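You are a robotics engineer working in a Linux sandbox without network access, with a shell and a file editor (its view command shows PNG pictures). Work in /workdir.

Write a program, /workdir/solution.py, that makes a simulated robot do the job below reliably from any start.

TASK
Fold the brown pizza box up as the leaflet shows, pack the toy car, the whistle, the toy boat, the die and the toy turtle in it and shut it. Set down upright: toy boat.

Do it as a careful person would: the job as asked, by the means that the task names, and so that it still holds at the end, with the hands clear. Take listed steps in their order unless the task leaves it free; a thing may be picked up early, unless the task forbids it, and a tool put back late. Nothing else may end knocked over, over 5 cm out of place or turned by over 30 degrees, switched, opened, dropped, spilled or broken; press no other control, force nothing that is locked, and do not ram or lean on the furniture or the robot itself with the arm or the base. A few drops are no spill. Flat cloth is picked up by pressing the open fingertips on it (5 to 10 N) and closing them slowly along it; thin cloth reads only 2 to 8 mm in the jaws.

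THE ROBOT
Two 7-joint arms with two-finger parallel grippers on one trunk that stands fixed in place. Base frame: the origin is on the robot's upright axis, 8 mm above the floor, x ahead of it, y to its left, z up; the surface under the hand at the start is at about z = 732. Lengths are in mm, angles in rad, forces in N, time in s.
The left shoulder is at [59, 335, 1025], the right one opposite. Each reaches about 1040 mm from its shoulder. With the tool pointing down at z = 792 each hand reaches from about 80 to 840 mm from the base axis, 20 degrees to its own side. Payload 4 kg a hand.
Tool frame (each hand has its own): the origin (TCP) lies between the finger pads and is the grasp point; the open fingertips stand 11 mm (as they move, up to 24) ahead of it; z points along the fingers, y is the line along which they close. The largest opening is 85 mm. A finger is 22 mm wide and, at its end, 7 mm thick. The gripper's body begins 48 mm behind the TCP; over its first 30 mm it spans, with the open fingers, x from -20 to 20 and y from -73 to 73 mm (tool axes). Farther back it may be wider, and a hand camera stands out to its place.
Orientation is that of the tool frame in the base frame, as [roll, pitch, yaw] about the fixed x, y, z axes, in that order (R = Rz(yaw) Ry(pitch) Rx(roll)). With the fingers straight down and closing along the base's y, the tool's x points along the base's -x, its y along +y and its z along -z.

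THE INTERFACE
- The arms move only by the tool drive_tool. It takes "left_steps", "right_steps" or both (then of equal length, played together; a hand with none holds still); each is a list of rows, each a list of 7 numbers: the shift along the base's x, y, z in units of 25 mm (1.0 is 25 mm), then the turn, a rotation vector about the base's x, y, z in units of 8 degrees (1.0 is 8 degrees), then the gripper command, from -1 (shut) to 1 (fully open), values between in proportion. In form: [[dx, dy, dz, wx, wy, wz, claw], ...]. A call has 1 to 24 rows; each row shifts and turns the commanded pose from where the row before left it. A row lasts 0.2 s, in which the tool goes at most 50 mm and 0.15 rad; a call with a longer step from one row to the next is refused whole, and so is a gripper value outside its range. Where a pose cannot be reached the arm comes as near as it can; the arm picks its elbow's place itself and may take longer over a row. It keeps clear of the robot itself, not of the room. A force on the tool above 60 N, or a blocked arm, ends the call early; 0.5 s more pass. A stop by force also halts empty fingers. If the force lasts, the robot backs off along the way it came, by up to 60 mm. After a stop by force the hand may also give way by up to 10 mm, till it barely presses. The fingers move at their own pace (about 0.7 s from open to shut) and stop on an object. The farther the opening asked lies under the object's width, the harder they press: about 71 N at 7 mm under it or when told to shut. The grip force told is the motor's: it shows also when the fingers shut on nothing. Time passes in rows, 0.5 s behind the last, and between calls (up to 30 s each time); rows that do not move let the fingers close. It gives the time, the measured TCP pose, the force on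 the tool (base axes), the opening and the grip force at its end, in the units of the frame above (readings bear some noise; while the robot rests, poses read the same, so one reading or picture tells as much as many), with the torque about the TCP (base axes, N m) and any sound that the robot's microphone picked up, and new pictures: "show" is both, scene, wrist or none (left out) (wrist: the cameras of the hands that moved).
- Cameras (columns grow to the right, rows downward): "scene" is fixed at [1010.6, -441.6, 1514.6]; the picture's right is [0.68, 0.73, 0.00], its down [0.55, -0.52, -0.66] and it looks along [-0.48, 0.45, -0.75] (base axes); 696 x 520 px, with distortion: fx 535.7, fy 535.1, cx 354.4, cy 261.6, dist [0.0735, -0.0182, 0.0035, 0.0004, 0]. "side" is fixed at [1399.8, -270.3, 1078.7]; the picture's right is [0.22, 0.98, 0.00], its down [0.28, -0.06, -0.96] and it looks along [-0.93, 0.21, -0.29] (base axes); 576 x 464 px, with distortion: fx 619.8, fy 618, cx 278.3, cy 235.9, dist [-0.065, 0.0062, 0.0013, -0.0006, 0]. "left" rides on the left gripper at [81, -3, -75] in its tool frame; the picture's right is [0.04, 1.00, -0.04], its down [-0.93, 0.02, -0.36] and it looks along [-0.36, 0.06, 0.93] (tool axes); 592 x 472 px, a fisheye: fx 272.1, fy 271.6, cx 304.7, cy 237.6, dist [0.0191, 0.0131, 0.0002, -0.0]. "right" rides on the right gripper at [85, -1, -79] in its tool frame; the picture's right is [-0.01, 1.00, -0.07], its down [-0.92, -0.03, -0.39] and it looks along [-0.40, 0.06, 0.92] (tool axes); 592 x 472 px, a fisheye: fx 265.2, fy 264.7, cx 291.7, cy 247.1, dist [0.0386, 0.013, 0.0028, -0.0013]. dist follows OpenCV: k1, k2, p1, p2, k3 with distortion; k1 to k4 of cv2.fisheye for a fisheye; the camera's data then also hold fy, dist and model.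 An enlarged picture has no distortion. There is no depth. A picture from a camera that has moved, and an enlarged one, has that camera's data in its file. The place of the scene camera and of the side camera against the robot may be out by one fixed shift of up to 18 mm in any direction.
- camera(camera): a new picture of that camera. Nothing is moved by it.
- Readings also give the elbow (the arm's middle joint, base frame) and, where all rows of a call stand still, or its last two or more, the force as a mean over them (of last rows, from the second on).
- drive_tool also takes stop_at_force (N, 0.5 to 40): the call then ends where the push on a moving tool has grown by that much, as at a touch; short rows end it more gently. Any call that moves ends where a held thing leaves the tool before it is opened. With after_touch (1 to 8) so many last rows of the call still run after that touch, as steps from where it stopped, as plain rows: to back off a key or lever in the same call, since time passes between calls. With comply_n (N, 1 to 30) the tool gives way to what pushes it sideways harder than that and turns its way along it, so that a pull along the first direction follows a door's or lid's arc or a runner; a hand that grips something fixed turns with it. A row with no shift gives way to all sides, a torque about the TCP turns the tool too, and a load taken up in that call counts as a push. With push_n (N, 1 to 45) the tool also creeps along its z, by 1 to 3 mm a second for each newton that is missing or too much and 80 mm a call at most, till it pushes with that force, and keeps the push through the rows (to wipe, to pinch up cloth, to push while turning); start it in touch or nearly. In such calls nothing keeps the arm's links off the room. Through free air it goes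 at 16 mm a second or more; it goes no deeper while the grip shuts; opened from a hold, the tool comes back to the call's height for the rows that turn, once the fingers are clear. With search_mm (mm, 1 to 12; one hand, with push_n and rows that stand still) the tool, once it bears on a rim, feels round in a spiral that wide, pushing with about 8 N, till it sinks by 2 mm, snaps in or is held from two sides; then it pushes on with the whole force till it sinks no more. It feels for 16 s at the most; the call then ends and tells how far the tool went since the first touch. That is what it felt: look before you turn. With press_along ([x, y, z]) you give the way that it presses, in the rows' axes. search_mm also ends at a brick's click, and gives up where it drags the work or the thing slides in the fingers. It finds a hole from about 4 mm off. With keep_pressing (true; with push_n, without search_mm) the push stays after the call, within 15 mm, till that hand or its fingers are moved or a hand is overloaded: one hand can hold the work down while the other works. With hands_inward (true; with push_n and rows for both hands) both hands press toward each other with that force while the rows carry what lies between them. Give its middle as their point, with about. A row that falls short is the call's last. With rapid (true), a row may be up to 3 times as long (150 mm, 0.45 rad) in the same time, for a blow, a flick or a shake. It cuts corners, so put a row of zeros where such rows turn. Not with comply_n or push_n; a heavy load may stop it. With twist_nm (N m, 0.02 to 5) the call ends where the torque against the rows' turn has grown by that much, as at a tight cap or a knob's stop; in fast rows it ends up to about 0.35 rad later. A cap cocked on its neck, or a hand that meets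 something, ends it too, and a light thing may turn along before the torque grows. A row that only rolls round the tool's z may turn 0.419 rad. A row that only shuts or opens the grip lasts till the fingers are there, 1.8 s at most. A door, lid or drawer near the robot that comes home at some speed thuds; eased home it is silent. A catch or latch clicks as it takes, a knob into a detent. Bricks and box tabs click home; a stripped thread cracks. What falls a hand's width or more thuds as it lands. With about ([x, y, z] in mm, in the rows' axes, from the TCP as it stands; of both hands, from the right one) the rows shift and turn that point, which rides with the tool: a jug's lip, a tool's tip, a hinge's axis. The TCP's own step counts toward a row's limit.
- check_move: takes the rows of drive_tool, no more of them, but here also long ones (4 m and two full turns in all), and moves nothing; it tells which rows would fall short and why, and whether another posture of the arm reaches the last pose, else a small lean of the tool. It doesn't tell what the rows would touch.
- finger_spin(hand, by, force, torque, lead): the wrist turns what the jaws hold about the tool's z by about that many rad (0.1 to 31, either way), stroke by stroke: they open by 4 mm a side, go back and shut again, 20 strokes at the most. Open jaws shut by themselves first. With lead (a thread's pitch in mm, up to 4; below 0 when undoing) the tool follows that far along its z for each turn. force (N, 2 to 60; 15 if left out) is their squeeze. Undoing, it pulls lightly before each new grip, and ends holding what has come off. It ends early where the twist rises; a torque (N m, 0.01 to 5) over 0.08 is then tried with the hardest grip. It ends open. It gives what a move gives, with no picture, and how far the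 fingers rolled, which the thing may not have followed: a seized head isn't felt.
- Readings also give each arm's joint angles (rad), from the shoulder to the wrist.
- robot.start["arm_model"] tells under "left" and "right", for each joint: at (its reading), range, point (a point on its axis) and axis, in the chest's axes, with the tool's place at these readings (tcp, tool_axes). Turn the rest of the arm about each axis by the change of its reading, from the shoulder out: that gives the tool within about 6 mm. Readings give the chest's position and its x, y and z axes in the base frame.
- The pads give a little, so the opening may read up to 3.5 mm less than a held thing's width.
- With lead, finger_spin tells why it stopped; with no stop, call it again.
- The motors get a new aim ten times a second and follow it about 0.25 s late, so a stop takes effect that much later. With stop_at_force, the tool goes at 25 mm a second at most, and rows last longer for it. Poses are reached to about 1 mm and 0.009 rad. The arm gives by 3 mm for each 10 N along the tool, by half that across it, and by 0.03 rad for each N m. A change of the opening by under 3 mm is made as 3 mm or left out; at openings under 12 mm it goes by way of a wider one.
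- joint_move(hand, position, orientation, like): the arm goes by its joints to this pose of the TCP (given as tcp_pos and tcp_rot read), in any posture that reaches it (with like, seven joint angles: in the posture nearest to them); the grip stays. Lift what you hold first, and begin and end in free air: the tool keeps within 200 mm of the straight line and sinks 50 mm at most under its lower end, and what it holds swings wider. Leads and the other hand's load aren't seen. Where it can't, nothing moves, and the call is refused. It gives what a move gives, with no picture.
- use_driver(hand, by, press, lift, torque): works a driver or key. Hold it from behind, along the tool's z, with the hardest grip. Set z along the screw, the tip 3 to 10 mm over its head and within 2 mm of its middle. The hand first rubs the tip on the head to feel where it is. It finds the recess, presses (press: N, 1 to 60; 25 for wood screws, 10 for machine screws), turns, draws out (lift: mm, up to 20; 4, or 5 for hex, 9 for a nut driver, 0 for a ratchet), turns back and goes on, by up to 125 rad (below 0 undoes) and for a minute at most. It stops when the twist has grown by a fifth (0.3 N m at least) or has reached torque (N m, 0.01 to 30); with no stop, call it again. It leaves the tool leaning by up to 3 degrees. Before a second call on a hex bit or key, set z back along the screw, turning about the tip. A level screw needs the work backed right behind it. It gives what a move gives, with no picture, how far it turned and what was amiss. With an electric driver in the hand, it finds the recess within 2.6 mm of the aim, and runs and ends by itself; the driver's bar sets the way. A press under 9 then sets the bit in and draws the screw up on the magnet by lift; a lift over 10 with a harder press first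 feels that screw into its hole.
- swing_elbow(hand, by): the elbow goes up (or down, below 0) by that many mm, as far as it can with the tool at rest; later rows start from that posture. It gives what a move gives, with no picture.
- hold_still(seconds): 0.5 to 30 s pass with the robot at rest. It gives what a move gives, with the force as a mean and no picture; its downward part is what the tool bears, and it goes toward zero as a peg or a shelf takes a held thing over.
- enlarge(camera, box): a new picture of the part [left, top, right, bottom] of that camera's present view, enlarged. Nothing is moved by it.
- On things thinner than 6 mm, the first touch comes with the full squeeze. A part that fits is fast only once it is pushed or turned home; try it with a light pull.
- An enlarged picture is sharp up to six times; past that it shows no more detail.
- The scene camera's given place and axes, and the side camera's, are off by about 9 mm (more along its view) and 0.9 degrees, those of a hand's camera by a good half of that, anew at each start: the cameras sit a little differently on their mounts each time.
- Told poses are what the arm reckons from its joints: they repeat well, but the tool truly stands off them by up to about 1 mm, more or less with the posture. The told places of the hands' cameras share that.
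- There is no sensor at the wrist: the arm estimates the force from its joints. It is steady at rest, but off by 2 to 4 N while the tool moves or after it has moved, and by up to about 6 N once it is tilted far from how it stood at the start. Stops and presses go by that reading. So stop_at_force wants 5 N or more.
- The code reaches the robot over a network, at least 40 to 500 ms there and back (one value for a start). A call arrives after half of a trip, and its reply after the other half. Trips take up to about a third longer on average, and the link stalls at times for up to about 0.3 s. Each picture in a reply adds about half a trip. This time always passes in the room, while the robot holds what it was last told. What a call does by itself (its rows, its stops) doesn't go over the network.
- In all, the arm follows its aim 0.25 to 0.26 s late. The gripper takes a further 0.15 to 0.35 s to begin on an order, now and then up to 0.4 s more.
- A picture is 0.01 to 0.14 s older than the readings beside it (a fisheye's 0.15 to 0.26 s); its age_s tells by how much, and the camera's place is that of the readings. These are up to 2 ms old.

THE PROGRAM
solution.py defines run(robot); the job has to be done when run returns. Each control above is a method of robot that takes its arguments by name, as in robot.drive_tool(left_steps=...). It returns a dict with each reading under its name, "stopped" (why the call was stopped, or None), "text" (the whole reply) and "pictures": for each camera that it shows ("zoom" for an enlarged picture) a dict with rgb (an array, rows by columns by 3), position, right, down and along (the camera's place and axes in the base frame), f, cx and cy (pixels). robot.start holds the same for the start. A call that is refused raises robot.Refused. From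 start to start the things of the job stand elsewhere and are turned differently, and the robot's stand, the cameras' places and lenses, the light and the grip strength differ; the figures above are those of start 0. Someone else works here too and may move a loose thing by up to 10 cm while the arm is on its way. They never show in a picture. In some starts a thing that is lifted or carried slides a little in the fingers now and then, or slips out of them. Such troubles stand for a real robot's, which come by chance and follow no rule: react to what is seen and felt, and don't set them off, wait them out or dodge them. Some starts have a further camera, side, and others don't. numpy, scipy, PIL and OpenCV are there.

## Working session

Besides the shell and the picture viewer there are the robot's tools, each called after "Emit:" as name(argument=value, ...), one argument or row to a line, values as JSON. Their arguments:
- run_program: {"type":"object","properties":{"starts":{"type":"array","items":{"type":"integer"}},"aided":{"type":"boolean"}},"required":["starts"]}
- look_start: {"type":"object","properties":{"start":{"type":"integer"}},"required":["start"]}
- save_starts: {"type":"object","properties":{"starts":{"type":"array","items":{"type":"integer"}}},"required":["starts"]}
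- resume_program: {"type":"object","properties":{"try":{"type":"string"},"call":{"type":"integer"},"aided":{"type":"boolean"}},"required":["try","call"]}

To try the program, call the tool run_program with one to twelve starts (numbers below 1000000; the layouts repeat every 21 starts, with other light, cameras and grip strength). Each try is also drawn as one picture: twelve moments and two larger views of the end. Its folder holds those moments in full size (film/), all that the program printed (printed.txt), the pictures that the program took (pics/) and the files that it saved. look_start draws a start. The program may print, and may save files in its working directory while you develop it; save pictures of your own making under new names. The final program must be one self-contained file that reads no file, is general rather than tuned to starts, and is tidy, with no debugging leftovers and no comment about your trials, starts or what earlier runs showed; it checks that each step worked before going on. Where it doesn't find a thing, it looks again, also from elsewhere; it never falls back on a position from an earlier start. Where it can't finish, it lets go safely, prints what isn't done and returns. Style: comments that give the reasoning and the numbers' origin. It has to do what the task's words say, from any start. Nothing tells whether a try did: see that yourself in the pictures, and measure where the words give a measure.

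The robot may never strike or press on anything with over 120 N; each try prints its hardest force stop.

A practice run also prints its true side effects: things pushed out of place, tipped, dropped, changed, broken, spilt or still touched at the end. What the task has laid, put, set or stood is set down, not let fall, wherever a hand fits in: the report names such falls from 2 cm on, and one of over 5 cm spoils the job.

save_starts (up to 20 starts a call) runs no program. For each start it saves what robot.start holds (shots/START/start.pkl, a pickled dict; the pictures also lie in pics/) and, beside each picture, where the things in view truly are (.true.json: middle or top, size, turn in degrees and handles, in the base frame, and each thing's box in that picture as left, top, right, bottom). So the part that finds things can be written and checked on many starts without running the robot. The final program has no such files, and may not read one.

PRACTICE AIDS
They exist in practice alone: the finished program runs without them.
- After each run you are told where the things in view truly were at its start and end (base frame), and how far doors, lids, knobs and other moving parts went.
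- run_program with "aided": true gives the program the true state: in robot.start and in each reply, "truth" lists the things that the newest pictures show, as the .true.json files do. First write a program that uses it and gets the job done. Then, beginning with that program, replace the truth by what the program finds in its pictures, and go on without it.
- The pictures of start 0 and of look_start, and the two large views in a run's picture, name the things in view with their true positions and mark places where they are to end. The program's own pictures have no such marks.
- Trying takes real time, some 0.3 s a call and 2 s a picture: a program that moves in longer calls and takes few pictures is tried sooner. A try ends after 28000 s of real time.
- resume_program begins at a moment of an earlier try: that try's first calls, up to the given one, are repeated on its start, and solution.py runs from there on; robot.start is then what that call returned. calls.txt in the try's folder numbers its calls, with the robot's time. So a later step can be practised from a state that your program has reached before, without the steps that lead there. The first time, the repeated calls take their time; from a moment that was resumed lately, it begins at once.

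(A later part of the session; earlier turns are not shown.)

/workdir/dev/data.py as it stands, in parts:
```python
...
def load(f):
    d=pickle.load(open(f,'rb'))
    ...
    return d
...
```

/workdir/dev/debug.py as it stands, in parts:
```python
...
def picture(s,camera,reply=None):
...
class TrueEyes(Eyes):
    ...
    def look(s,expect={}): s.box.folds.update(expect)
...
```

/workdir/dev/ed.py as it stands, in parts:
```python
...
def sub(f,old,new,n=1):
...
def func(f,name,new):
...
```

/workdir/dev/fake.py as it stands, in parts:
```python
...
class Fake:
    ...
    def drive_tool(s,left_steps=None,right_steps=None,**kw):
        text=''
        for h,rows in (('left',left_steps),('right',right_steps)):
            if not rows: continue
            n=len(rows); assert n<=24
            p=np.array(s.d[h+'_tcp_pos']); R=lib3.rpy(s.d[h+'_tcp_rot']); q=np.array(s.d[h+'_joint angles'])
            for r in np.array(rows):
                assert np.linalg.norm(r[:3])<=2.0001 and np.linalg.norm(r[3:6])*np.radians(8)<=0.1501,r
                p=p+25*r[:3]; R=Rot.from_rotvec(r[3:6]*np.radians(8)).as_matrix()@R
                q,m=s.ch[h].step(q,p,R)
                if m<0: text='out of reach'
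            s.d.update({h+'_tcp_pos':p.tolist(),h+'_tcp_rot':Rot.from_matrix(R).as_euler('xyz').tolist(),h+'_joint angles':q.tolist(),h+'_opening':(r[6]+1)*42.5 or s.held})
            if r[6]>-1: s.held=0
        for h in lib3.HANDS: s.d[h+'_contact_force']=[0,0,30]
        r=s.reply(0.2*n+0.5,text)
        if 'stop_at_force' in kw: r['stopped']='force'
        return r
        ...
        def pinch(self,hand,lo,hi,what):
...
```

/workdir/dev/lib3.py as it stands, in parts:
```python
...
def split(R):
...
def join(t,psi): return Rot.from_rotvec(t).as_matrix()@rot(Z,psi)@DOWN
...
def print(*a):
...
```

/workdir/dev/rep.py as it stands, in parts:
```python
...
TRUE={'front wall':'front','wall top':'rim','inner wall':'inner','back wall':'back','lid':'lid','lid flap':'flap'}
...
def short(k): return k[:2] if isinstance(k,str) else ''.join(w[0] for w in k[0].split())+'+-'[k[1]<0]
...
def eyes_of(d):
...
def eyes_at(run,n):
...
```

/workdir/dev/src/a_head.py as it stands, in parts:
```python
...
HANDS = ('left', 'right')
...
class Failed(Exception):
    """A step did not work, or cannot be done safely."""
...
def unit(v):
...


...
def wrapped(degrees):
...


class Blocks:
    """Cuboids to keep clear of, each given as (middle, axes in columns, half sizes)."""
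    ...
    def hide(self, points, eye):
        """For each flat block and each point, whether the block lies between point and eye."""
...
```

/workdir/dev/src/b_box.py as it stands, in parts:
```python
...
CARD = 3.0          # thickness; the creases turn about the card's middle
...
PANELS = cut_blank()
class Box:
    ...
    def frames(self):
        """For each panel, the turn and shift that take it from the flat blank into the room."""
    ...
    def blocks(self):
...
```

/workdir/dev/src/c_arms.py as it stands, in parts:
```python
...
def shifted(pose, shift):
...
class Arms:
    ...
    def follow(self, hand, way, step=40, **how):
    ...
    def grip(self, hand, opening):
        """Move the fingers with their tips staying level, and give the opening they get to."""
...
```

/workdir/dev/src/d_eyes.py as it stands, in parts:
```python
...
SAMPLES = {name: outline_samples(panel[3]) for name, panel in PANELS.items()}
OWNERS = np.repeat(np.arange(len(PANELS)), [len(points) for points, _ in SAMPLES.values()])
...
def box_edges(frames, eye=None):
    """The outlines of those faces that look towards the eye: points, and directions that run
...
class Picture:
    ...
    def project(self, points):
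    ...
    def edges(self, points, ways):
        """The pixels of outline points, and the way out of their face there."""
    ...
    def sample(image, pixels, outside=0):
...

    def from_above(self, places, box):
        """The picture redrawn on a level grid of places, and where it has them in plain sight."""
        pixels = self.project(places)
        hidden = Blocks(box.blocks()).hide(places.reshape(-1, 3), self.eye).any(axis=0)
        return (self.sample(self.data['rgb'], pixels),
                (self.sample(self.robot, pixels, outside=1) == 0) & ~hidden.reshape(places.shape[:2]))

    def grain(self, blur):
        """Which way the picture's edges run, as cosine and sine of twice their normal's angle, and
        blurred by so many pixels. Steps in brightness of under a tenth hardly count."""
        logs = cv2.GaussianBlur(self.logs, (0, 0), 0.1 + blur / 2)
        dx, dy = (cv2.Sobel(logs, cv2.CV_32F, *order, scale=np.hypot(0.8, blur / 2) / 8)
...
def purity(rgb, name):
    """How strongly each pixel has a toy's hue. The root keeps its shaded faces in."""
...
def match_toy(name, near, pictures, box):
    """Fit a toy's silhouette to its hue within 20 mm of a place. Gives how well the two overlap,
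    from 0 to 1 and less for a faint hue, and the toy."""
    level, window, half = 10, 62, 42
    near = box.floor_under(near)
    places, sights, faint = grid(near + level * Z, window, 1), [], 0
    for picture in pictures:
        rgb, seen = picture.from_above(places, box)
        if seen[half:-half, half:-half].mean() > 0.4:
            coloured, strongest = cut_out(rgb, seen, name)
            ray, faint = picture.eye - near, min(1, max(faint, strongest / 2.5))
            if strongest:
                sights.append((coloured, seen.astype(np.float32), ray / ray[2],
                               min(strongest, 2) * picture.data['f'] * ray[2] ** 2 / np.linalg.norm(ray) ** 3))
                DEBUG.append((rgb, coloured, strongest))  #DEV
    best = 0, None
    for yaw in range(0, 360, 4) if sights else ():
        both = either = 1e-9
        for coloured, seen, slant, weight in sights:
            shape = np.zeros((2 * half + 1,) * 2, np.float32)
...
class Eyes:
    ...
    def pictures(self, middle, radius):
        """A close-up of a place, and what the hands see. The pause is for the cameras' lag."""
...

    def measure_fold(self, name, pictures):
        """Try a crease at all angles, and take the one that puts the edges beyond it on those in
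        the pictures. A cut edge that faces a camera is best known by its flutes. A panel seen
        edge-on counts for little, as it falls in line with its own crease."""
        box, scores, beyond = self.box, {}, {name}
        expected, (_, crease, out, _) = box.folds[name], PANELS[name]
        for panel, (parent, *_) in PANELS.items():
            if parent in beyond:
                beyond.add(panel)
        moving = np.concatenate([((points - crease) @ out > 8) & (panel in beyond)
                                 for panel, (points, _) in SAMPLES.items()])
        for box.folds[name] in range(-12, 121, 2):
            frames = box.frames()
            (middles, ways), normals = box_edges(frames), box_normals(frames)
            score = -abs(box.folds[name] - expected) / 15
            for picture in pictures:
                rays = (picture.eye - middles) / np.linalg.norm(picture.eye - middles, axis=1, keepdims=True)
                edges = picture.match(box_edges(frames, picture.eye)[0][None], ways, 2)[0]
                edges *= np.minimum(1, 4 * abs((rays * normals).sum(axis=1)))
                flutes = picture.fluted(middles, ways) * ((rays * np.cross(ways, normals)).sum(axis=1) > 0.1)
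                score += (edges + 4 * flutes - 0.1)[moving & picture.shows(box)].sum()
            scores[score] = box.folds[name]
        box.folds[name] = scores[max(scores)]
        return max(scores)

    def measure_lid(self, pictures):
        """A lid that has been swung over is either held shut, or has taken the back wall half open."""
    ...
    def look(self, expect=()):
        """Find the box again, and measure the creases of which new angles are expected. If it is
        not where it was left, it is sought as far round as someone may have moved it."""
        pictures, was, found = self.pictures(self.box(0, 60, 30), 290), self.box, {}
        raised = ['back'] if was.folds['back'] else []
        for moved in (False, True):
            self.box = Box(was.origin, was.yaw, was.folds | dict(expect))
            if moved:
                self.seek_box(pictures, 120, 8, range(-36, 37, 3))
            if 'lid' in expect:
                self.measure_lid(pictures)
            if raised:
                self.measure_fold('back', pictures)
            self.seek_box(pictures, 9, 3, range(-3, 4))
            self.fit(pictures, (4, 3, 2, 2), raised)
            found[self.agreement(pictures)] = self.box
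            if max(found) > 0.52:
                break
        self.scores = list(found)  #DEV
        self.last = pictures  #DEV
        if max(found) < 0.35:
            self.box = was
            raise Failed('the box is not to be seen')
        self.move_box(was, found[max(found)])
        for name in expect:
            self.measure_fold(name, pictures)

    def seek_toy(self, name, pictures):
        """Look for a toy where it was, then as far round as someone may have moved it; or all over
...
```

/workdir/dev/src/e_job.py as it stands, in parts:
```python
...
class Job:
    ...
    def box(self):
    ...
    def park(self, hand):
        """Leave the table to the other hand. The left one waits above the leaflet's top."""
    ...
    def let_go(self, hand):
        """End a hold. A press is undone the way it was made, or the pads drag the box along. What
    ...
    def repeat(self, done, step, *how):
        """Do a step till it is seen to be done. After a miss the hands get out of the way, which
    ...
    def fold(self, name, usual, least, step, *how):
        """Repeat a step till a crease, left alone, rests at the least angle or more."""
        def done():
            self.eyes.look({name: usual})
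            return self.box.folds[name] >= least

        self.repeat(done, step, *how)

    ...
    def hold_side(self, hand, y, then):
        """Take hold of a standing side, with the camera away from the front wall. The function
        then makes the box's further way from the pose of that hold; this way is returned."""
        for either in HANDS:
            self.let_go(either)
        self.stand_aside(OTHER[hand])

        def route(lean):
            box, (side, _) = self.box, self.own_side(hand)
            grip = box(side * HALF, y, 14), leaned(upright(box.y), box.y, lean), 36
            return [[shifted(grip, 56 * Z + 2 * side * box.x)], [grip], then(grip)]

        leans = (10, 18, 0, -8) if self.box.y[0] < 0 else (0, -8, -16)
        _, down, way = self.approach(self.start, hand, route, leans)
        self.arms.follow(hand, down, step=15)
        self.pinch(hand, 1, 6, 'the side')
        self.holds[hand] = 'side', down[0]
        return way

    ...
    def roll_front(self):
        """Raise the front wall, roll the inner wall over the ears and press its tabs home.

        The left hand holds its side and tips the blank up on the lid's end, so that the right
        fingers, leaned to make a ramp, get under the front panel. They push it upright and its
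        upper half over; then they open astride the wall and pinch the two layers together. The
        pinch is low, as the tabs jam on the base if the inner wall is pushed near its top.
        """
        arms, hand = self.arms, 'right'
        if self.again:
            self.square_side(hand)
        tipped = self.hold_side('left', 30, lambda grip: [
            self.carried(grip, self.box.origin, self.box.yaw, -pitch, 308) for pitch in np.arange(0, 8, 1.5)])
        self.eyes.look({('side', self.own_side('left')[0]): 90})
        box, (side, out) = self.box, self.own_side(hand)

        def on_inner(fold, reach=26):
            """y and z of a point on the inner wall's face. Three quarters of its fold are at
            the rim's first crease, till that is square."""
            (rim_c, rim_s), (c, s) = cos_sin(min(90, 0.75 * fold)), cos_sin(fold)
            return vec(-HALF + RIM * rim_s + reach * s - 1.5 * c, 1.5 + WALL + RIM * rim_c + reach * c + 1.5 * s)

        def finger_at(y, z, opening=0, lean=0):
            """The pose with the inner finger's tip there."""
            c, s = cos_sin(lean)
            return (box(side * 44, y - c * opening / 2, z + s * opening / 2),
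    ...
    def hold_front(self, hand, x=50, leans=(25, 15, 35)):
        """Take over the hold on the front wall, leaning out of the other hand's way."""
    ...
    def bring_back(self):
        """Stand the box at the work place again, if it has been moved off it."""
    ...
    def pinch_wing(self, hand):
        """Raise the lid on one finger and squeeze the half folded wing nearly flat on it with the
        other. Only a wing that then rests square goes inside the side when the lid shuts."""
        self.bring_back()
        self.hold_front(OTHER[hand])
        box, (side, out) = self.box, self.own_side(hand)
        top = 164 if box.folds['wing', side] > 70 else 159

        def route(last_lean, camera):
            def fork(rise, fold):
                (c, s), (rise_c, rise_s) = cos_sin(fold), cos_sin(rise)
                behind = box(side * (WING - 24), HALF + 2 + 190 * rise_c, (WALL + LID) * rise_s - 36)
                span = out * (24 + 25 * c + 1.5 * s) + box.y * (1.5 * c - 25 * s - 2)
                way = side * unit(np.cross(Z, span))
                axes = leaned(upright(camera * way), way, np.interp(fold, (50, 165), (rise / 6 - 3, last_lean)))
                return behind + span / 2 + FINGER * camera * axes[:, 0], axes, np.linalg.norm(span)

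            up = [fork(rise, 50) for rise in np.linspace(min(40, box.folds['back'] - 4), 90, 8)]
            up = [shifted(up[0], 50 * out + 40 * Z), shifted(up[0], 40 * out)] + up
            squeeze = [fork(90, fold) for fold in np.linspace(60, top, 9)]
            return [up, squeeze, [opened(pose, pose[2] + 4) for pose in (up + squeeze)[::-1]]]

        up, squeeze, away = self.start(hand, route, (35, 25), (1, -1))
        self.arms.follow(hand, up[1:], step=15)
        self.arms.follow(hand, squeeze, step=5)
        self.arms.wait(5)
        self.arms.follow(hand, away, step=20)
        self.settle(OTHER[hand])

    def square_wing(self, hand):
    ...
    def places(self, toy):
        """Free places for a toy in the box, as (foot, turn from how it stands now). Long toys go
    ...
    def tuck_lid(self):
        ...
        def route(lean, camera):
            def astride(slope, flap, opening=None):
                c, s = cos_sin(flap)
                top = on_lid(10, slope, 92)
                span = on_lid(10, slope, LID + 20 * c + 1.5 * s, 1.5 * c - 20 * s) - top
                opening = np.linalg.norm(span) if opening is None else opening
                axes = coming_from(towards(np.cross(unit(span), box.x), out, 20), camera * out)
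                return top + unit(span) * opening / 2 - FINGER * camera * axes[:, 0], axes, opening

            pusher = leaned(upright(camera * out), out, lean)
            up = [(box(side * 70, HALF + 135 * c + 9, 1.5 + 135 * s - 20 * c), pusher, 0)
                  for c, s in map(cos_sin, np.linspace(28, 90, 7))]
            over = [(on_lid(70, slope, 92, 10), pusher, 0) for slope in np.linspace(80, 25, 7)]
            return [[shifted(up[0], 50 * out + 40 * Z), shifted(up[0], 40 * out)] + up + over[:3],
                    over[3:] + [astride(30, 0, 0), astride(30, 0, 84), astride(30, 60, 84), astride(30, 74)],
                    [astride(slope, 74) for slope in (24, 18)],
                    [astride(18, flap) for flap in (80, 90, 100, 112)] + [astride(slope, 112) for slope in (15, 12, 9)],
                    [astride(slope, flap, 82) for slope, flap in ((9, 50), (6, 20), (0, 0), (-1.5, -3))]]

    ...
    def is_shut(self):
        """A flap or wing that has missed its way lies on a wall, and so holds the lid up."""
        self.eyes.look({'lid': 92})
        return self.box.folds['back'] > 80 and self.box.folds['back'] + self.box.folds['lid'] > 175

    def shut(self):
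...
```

```bash
cd /workdir/dev && cat > t7.py <<'E'
"""replay all saved looks (l) or toy looks (t) against truth: t7.py l|t runs..."""
from rep import *
def one(f):
    d=load(f); name=f.split('/')[-2][:3]+'/'+f.split('start')[1].split('/')[0]+':'+f[-7:-4]; T=d['truth']
    if d['tag']=='look' and MODE=='l' and 'brown pizza box' in T:
        E=eyes_of(d); b=T['brown pizza box']; x=d['args'][0] if d['args'] else {}
        if ONLY and not any(ONLY in str(k) for k in x): return
        try: E.look(*d['args'])
        except Failed: return name,9,9,'FAILED',{}
        e=np.linalg.norm((E.box.origin-b['centre'])[:2]); a=wrapped(E.box.yaw-b['yaw'])
        F={short(k):(E.box.folds[k],T[n]['now']) for n,k in TRUE.items() if n in T and (k in x or k=='back' and E.box.folds[k])}
        return name,e,abs(a),f"ag{max(E.scores):.2f}",F
    if d['tag']=='toys' and MODE=='t':
        E=eyes_of(d); out=[]; P=E.pictures(E.box.origin,100)
        for n in d['args'][0]:
            ok=E.seek_toy(n,P); m=90 if n=='die' else 180
            if n in T: out.append((name+' '+n[-4:],ok,E.scores)+((np.linalg.norm((E.toys[n].foot-T[n]['centre'])[:2]),abs((E.toys[n].yaw-T[n]['yaw']+m/2)%m-m/2)) if ok else (0,0)))
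        return out
MODE=sys.argv[1]; ONLY=os.environ.get('ONLY')
if __name__=='__main__':
    from multiprocessing import Pool
    fs=[f for r in sys.argv[2:] for f in sorted(glob.glob(f'/workdir/runs/{r}*/look*.pkl')) if not ('036' in f and int(f[-7:-4])>470)]
    with Pool(2) as p: Rs=[r for r in p.map(one,fs,1) if r]
    if MODE=='l':
        print(len(Rs),'pos',np.percentile([r[1] for r in Rs],[50,90,100]),'yaw',np.percentile([r[2] for r in Rs],[50,90,100])); D={}
        for n,e,a,s,F in Rs:
            for k,(u,v) in F.items(): D.setdefault(k.strip('+-'),[]).append(u-v)
            if e>3.5 or a>1.6 or any(abs(u-v)>5.5 for u,v in F.values()): print(n,f'{e:.1f} {a:.1f}',s,' '.join(f'{k}={u:.0f}/{v:.0f}' for k,(u,v) in F.items()))
        print(' | '.join(f'{k} {np.mean(v):.1f}+-{np.std(v):.1f}' for k,v in D.items()))
    else:
        A=[x for r in Rs for x in r]; G=[x for x in A if x[1]]
        print(len(A),len(G),'score',np.percentile([x[2]*100 for x in G],[0,10,50]),'pos',np.percentile([x[3] for x in G],[50,90,100]),'yaw',np.percentile([x[4] for x in G],[50,90,100]))
        for x in A:
            if not x[1] or x[2]<0.65 or x[3]>5 or x[4]>12: print(x[0],x[1],'%.2f %.0f %.0f'%x[2:])
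E
python3 - <<'E'
from ed import *
sub('d','''        expected, (_, crease, out, _) = box.folds[name], PANELS[name]
        for panel, (parent, *_) in PANELS.items():
            if parent in beyond:
                beyond.add(panel)
        moving = np.concatenate([((points - crease) @ out > 8) & (panel in beyond)
                                 for panel, (points, _) in SAMPLES.items()])
''','''        expected, moving = box.folds[name], np.zeros(len(OWNERS), bool)
        for number, (panel, (parent, crease, out, _)) in enumerate(PANELS.items()):
            if {panel, parent} & beyond:
                beyond.add(panel)
                moving[OWNERS == number] = (SAMPLES[panel][0] - crease) @ out > 8
''')
func('d','from_above','''
    def from_above(self, places, box):
        """The picture redrawn on a level grid of places, and where it has them in plain sight."""
        pixels = self.project(places)
        return (self.sample(self.data['rgb'], pixels),
                (self.sample(self.robot, pixels, outside=1) == 0) & ~self.behind_card(places, box))

    def behind_card(self, places, box):
        hidden = Blocks(box.blocks()).hide(places.reshape(-1, 3), self.eye)
        return hidden.any(axis=0).reshape(places.shape[:2])
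''')
func('d','cut_out','''
def widened(mask, by):
    patch = cv2.getStructuringElement(cv2.MORPH_ELLIPSE, (2 * by + 1,) * 2)
    return cv2.dilate(mask.astype(np.uint8), patch) > 0


def cut_out(rgb, seen, card, name):
    """How much of each pixel belongs to the toy in the middle, and how strong its hue is.

    Table and card each have a little of some toys' hues; that is taken off. Blur mixes the toy's
    rim with this ground, and glare pales its top. So the hue only gives the toy's core. Round
    that, what counts is how far a colour is off the ground's, in any shade.
    """
    hue, roots = purity(rgb, name), np.sqrt(rgb + 10.0)
    ground_hue, ground = np.zeros_like(hue), np.zeros_like(roots)
    for part in sorted(filter(np.any, (seen & card, seen & ~card)), key=lambda part: np.median(hue[part])):
        ground_hue[widened(part, 4)] = np.percentile(hue[part], 55)
        ground[widened(part, 4)] = unit(np.median(roots[part], axis=0))
    hue = cv2.GaussianBlur((hue - ground_hue) * seen, (0, 0), 1.5)
    strongest = cv2.GaussianBlur(hue, (0, 0), 2.5)[35:-35, 35:-35].max()
    if strongest < 0.4:
        return None, 0
    core = hue > 0.4 * strongest
    toy = np.median(roots[core], axis=0)
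    apart = toy - ground * (ground @ toy)[..., None]
    share = np.maximum(3 * (roots * apart).sum(axis=2) / (apart @ toy + 1e-9), 4.5 * hue / strongest)
    share = (np.clip(share - 0.7, 0, 1) * widened(core, 8) * seen).astype(np.float32)
    return cv2.morphologyEx(share, cv2.MORPH_CLOSE, np.ones((7, 7))) * seen, strongest
''')
sub('d','''            coloured, strongest = cut_out(rgb, seen, name)
            ray, faint = picture.eye - near, min(1, max(faint, strongest / 2.5))
''','''            ray = picture.eye - near
            card = picture.behind_card(picture.eye + (places - picture.eye) * (1 + (level + CARD) / ray[2]), box)
            coloured, strongest = cut_out(rgb, seen, card, name)
            faint = min(1, max(faint, strongest / 2.5))
''')
E
export OMP_NUM_THREADS=1; time python3 t7.py t 036 038; time python3 t7.py l 036 037 038
```

```text
182 176 score [69.9 78.7 84.3] pos [ 1.6  3.3 13.5] yaw [ 1.  6. 53.]
036/12:059  car False 0.00 0 0
038/105:055  car False 0.00 0 0
038/115:055  car False 0.39 0 0
038/115:055 stle False 0.30 0 0
038/122:057 stle False 0.00 0 0
038/122:057 rtle True 0.88 9 53
038/124:055 stle False 0.00 0 0
038/124:356  car True 0.81 14 32
222 pos [1.2 2.4 4.4] yaw [0.4 0.7 1.4]
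036/12:187 1.7 0.6 ag0.53 fr=92/85
036/12:245 3.7 1.3 ag0.38 w+=66/56
036/12:288 4.4 1.4 ag0.44 w-=88/92
037/12:505 4.3 0.4 ag0.39 w+=68/102
038/105:187 1.1 0.2 ag0.59 fr=96/89
038/105:247 1.0 0.8 ag0.49 w+=90/83
038/105:475 2.4 0.3 ag0.48 ba=48/40
038/105:483 1.5 0.4 ag0.49 ba=52/40
038/105:541 2.1 0.7 ag0.55 ba=100/87 li=78/94
038/105:547 4.4 1.4 ag0.52 ba=102/87 li=76/94
038/115:185 1.2 0.4 ag0.53 fr=92/86
038/115:201 0.3 0.1 ag0.53 fr=104/89
038/115:262 1.9 0.3 ag0.40 w+=92/84
038/122:189 0.5 0.4 ag0.58 fr=104/89
038/122:565 2.1 0.1 ag0.67 ba=90/87 li=88/94
038/124:182 1.1 0.6 ag0.54 fr=92/86
038/124:198 0.9 0.3 ag0.56 fr=104/89
038/124:442 0.9 0.6 ag0.56 ba=32/39
038/124:450 0.8 0.5 ag0.55 ba=33/39
s 0.1+-1.8 | be -1.3+-1.1 | fe 1.5+-1.1 | fr 8.0+-4.6 | fl -3.5+-0.8 | w -0.1+-7.1 | ba 0.4+-3.5 | li -7.4+-7.9
real	0m45.714s
user	1m25.528s
sys	0m2.178s

real	3m20.333s
user	6m32.533s
sys	0m2.710s
```

```bash
cd /workdir/dev && python3 - <<'E'
from ed import *
sub('d','''        expected, moving = box.folds[name], np.zeros(len(OWNERS), bool)
        for number, (panel, (parent, crease, out, _)) in enumerate(PANELS.items()):
            if {panel, parent} & beyond:
                beyond.add(panel)
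                moving[OWNERS == number] = (SAMPLES[panel][0] - crease) @ out > 8
''','''        expected, (_, crease, out, _) = box.folds[name], PANELS[name]
        for panel, (parent, *_) in PANELS.items():
            if parent in beyond:
                beyond.add(panel)
        moving = np.concatenate([((points - crease) @ out > 8) & (panel in beyond)
                                 for panel, (points, _) in SAMPLES.items()])
        if name == 'lid':   # the lines printed on it would pass for its front edge
            moving &= abs(box_edges(box.frames())[1] @ box.x) < 0.9
''')
sub('d',"""                self.measure_lid(pictures)
            if raised:
""","""                self.measure_lid(pictures)
            elif raised:
""")
sub('d',"""        return max(scores)
""","""        self.curve = scores  #DEV
        return max(scores)
""")
E
cat > t8.py <<'E'
from rep import *
for run,n in (('038_start105',541),('038_start122',565),('038_start124',570),('037',568),('037',478),('037',486)):
    E,d=eyes_at(run,n); b=d['truth']['brown pizza box']; E.look({'lid':92}); print(run,n,E.box.folds['back'].round(),E.box.folds['lid'],np.round(E.scores,2),(E.box.origin-b['centre'])[:2])
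    for ba in (44,88):
        E.box.folds.update(back=ba,lid=92); E.measure_fold('lid',E.last); c={v:k for k,v in E.curve.items()}; print('  ',ba,' '.join(f'{a}:{c[a]:.0f}' for a in list(range(12,70,8))+list(range(72,104,2)) if a in c))
E
export OMP_NUM_THREADS=1; python3 t8.py
```

```text
038_start105 541 89.0 86 [0.6] [-1.9  0.5]
   44 12:6 20:5 28:2 36:6 44:-6 52:-1 60:1 68:6 72:5 74:6 76:6 78:4 80:4 82:7 84:-7 86:-12 88:-13 90:-13 92:-8 94:-8 96:-1 98:9 100:9 102:7
   88 12:4 20:4 28:9 36:1 44:-5 52:-5 60:11 68:35 72:34 74:44 76:49 78:58 80:55 82:35 84:56 86:74 88:53 90:74 92:104 94:53 96:28 98:31 100:23 102:23
038_start122 565 88.0 90 [0.7] [-1.1  0.6]
   44 12:-1 20:-3 28:8 36:2 44:-1 52:-2 60:-1 68:-10 72:-7 74:-3 76:-5 78:-7 80:-7 82:-8 84:-8 86:-2 88:4 90:10 92:17 94:17 96:15 98:13 100:9 102:16
   88 12:-7 20:-11 28:-11 36:4 44:12 52:12 60:24 68:42 72:61 74:56 76:60 78:69 80:69 82:73 84:72 86:81 88:94 90:112 92:130 94:70 96:47 98:34 100:33 102:36
038_start124 570 88.0 90 [0.7] [-0.   0.6]
   44 12:4 20:7 28:5 36:13 44:4 52:9 60:23 68:22 72:19 74:15 76:12 78:14 80:10 82:-3 84:-1 86:-9 88:-19 90:-16 92:-5 94:-2 96:-4 98:-4 100:1 102:13
   88 12:-2 20:-7 28:-4 36:-7 44:-9 52:0 60:29 68:57 72:56 74:51 76:53 78:58 80:60 82:65 84:77 86:87 88:99 90:109 92:139 94:71 96:52 98:34 100:31 102:29
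037 568 89.0 90 [0.6] [-1.2  0.5]
   44 12:-17 20:-14 28:-11 36:-11 44:-10 52:-10 60:-5 68:-9 72:-11 74:-8 76:-6 78:-2 80:1 82:0 84:0 86:-4 88:-6 90:-7 92:-13 94:-15 96:-14 98:-3 100:-8 102:-6
   88 12:-5 20:-6 28:-2 36:-1 44:-4 52:-6 60:4 68:34 72:48 74:45 76:46 78:49 80:54 82:59 84:66 86:72 88:80 90:95 92:120 94:41 96:27 98:26 100:32 102:39
037 478 44.0 20 [0.5 0.5] [-1.7  0.1]
   44 12:102 20:141 28:104 36:58 44:34 52:25 60:21 68:9 72:10 74:8 76:0 78:4 80:7 82:7 84:14 86:4 88:0 90:0 92:3 94:-3 96:1 98:1 100:6 102:6
   88 12:-10 20:-10 28:-7 36:-13 44:-7 52:4 60:26 68:26 72:29 74:16 76:21 78:27 80:25 82:11 84:18 86:20 88:27 90:43 92:72 94:25 96:23 98:20 100:17 102:19
037 486 44.0 22 [0.5] [-1.4  0.5]
   44 12:50 20:102 28:71 36:37 44:22 52:14 60:3 68:-3 72:-5 74:-9 76:-13 78:-15 80:-11 82:-10 84:-4 86:-5 88:-9 90:-8 92:-3 94:1 96:14 98:24 100:28 102:34
   88 12:-11 20:-12 28:-14 36:-4 44:5 52:23 60:33 68:33 72:34 74:23 76:28 78:39 80:46 82:37 84:53 86:73 88:70 90:78 92:99 94:42 96:36 98:33 100:29 102:26
```

```bash
cd /workdir/dev && python3 - <<'E'
from ed import *
sub('d','def measure_fold(self, name, pictures):','def sweep(self, name, pictures):')
func('d','measure_lid','''
    def measure_fold(self, name, pictures):
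        """A lid that has been swung over has either sprung open with the back wall, or is held shut.
        Signs of the first count double, as the walls' tops alone look much like a shut lid's edges."""
        folds, found = self.box.folds, []
        for folds['back'], weight in ((44, 2), (88, 1)) if name == 'lid' else ((folds['back'], 1),):
            found.append((weight * self.sweep(name, pictures), folds['back'], folds[name]))
        _, folds['back'], folds[name] = max(found)
''')
sub('d',"""            if 'lid' in expect:
                self.measure_lid(pictures)
            elif raised:
                self.measure_fold('back', pictures)
""","""            if raised:
                self.measure_fold('lid' if 'lid' in expect else 'back', pictures)
""")
sub('e','''        """Repeat a step till a crease, left alone, rests at the least angle or more."""
        def done():
            self.eyes.look({name: usual})
            return self.box.folds[name] >= least
''','''        """Repeat a step till a crease, left alone, rests at the least angle or more. After two
        looks and a second go, the 5 degrees by which the measure may be off are let pass."""
        limits = itertools.chain([least, least], itertools.repeat(least - 5))

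        def done():
            self.eyes.look({name: usual})
            return self.box.folds[name] >= next(limits)
''')
sub('e',"""        top = 164 if box.folds['wing', side] > 70 else 159
""","")
sub('e',"squeeze = [fork(90, fold) for fold in np.linspace(60, top, 9)]","squeeze = [fork(90, fold) for fold in np.linspace(60, 158, 9)]")
sub('e',"np.interp(fold, (50, 165), (rise / 6 - 3, last_lean))","np.interp(fold, (50, 158), (rise / 6 - 3, last_lean))")
sub('e',"""        self.arms.follow(hand, squeeze, step=5)
""","""        self.arms.follow(hand, squeeze, step=5)
        self.arms.grip(hand, 8.3)   # the wing is then at 162 degrees, and comes to rest at 95
""")
sub('e','''        arms, hand = self.arms, 'right'
        if self.again:
            for either in HANDS:
                self.square_wing(either)
            self.let_go('left')
        self.bring_back()
        self.park(hand)
        self.hold_front('left', 52, (40, 34))
        self.eyes.look()
''','''        arms, hand, ajar = self.arms, 'right', self.box.folds['lid'] > 65
        if not ajar:
            for either in HANDS if self.again else ():
                self.square_wing(either)
            self.let_go('left')
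            self.bring_back()
            self.park(hand)
            self.hold_front('left', 52, (40, 34))
            self.eyes.look()
''')
sub('e','''            return [[shifted(up[0], 50 * out + 40 * Z), shifted(up[0], 40 * out)] + up + over[:3],
                    over[3:] + [astride(30, 0, 0), astride(30, 0, 84), astride(30, 60, 84), astride(30, 74)],
                    [astride(slope, 74) for slope in (24, 18)],
''','''            swing = [[shifted(up[0], 50 * out + 40 * Z), shifted(up[0], 40 * out)] + up + over[:3],
                     over[3:] + [astride(30, 0, 0), astride(30, 0, 84), astride(30, 60, 84), astride(30, 74)]]
            return [*([[astride(30, 74)], []] if ajar else swing),
                    [astride(slope, 74) for slope in (24, 18)],
''')
sub('e',"""        return self.box.folds['back'] > 80 and self.box.folds['back'] + self.box.folds['lid'] > 175
""","""        return self.box.folds['back'] + self.box.folds['lid'] > 175
""")
sub('e',"""        arms.follow(hand, down, step=15)
        self.pinch(hand, 8, 58, 'the ' + name)
""","""        if arms.follow(hand, down, step=15, stop_at_force=12):
            raise Failed(f'a finger has met something beside the {name}')
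        self.pinch(hand, 8, 58, 'the ' + name)
""")
sub('fake.py',"if 'stop_at_force' in kw: r['stopped']='force'","if kw.get('stop_at_force',99)<10: r['stopped']='force'")
E
export OMP_NUM_THREADS=1; sed -i '/for ba in/,$d' t8.py; python3 t8.py; ls t*.py; head -30 t3.py
```

```text
t1.py
t2.py
t3.py
t4.py
t5.py
t6.py
t7.py
t8.py
from data import *
ns=source(); globals().update(ns)
def one(i):
    st=start(i); arms=Arms(Stub(st)); mounts={c:np.zeros(6) for c in ('left','right','scene','side')}; b=st['T']['brown pizza box']; out=[]
    P=Picture('scene',st['pictures']['scene'],arms,mounts); flat=Box(vec(560,-80,735),0)
    pts,w=[p[free_edges(flat)][::3] for p in box_edges(flat.frames(),2000*Z)]
    steps=np.arange(-264,265,12); sh=np.array(list(itertools.product(steps,steps,[0])),float); yaws=np.arange(-180,180,3.75)
    px=[P.edges((pts-flat.origin)@turn(Z,a).T+flat.origin+sh[:,None],w@turn(Z,a).T) for a in yaws]
    good=(abs(wrapped(yaws-b['yaw']))<6)[:,None]&(np.linalg.norm((flat.origin+sh-b['centre'])[:,:2],axis=1)<50)
    k=P.data['f']/np.linalg.norm(flat.origin-P.eye); G=lambda im,s: cv2.GaussianBlur(im,(0,0),s*k); g=P.grains[0]
    def tensor(s,t):
        L=G(P.logs,s); dx,dy=(cv2.Sobel(L,cv2.CV_32F,*o,scale=1/8) for o in ((1,0),(0,1)))
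        return np.dstack([(dx*dx-dy*dy).sum(2),2*(dx*dy).sum(2)])/((dx*dx+dy*dy).sum(2,keepdims=True)+t*t)*(P.robot[...,None]==0)
    for im in (G(g,6),G(g,6)-G(g,18),G(g,6)-.7*G(g,15),G(g,8)-G(g,20),G(tensor(3,.02),5)):
        S=np.array([(lambda s,n:(s[...,0]*(n[...,0]**2-n[...,1]**2)+s[...,1]*2*n[...,0]*n[...,1]).sum(1))(P.sample(im.astype(np.float32),p),n) for p,n in px]); out.append(S[good].max()/S[~good].max())
    for s,t in ((5,.01),(7,.006)):
        L=G(P.logs.mean(2),s); d=np.dstack([cv2.Sobel(L,cv2.CV_32F,*o,scale=k/8) for o in ((1,0),(0,1))]); d=d/np.sqrt((d*d).sum(2,keepdims=True)+t*t)*(P.robot[...,None]==0)
        S=np.array([-(P.sample(d.astype(np.float32),p)*n).sum((1,2)) for p,n in px]); out.append(S[good].max()/S[~good].max())
    return out
from multiprocessing import Pool
np.set_printoptions(precision=2)
with Pool(2) as p: R=np.array(p.map(one,range(40)))
print(np.sort(R,0)[[0,1,2,4,8,20]])Traceback (most recent call last):
  File "/workdir/dev/t8.py", line 3, in <module>
    E,d=eyes_at(run,n); b=d['truth']['brown pizza box']; E.look({'lid':92}); print(run,n,E.box.folds['back'].round(),E.box.folds['lid'],np.round(E.scores,2),(E.box.origin-b['centre'])[:2])
                                                                                         ^^^^^^^^^^^^^^^^^^^^^^^^^
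AttributeError: 'int' object has no attribute 'round'
```

```bash
cd /workdir && cat mk.sh && wc -l dev/src/*.py && cat dev/t8.py
```

```text
#!/bin/bash
# mk.sh [-]: dev build = src + debug + main (stdin text with '-').  env: EYES=true uses the truth; STATE=runs/x/stateNNN.pkl embeds a resume state
[ "$1" = "-" ] && cat > dev/main.py
cat dev/src/*.py dev/debug.py dev/layouts_const.py > solution.py
[ "$EYES" = true ] && echo "Eyes=TrueEyes" >> solution.py
[ -n "$STATE" ] && python3 -c "import sys;f=sys.argv[1];print('STATE=',open(f,'rb').read());print('STATE_N=',int(f[-7:-4]))" $STATE >> solution.py
cat dev/main.py >> solution.py
    84 dev/src/a_head.py
   151 dev/src/b_box.py
   340 dev/src/c_arms.py
   503 dev/src/d_eyes.py
   940 dev/src/e_job.py
  2018 total
from rep import *
for run,n in (('038_start105',541),('038_start122',565),('038_start124',570),('037',568),('037',478),('037',486)):
    E,d=eyes_at(run,n); b=d['truth']['brown pizza box']; E.look({'lid':92}); print(run,n,E.box.folds['back'].round(),E.box.folds['lid'],np.round(E.scores,2),(E.box.origin-b['centre'])[:2])
```

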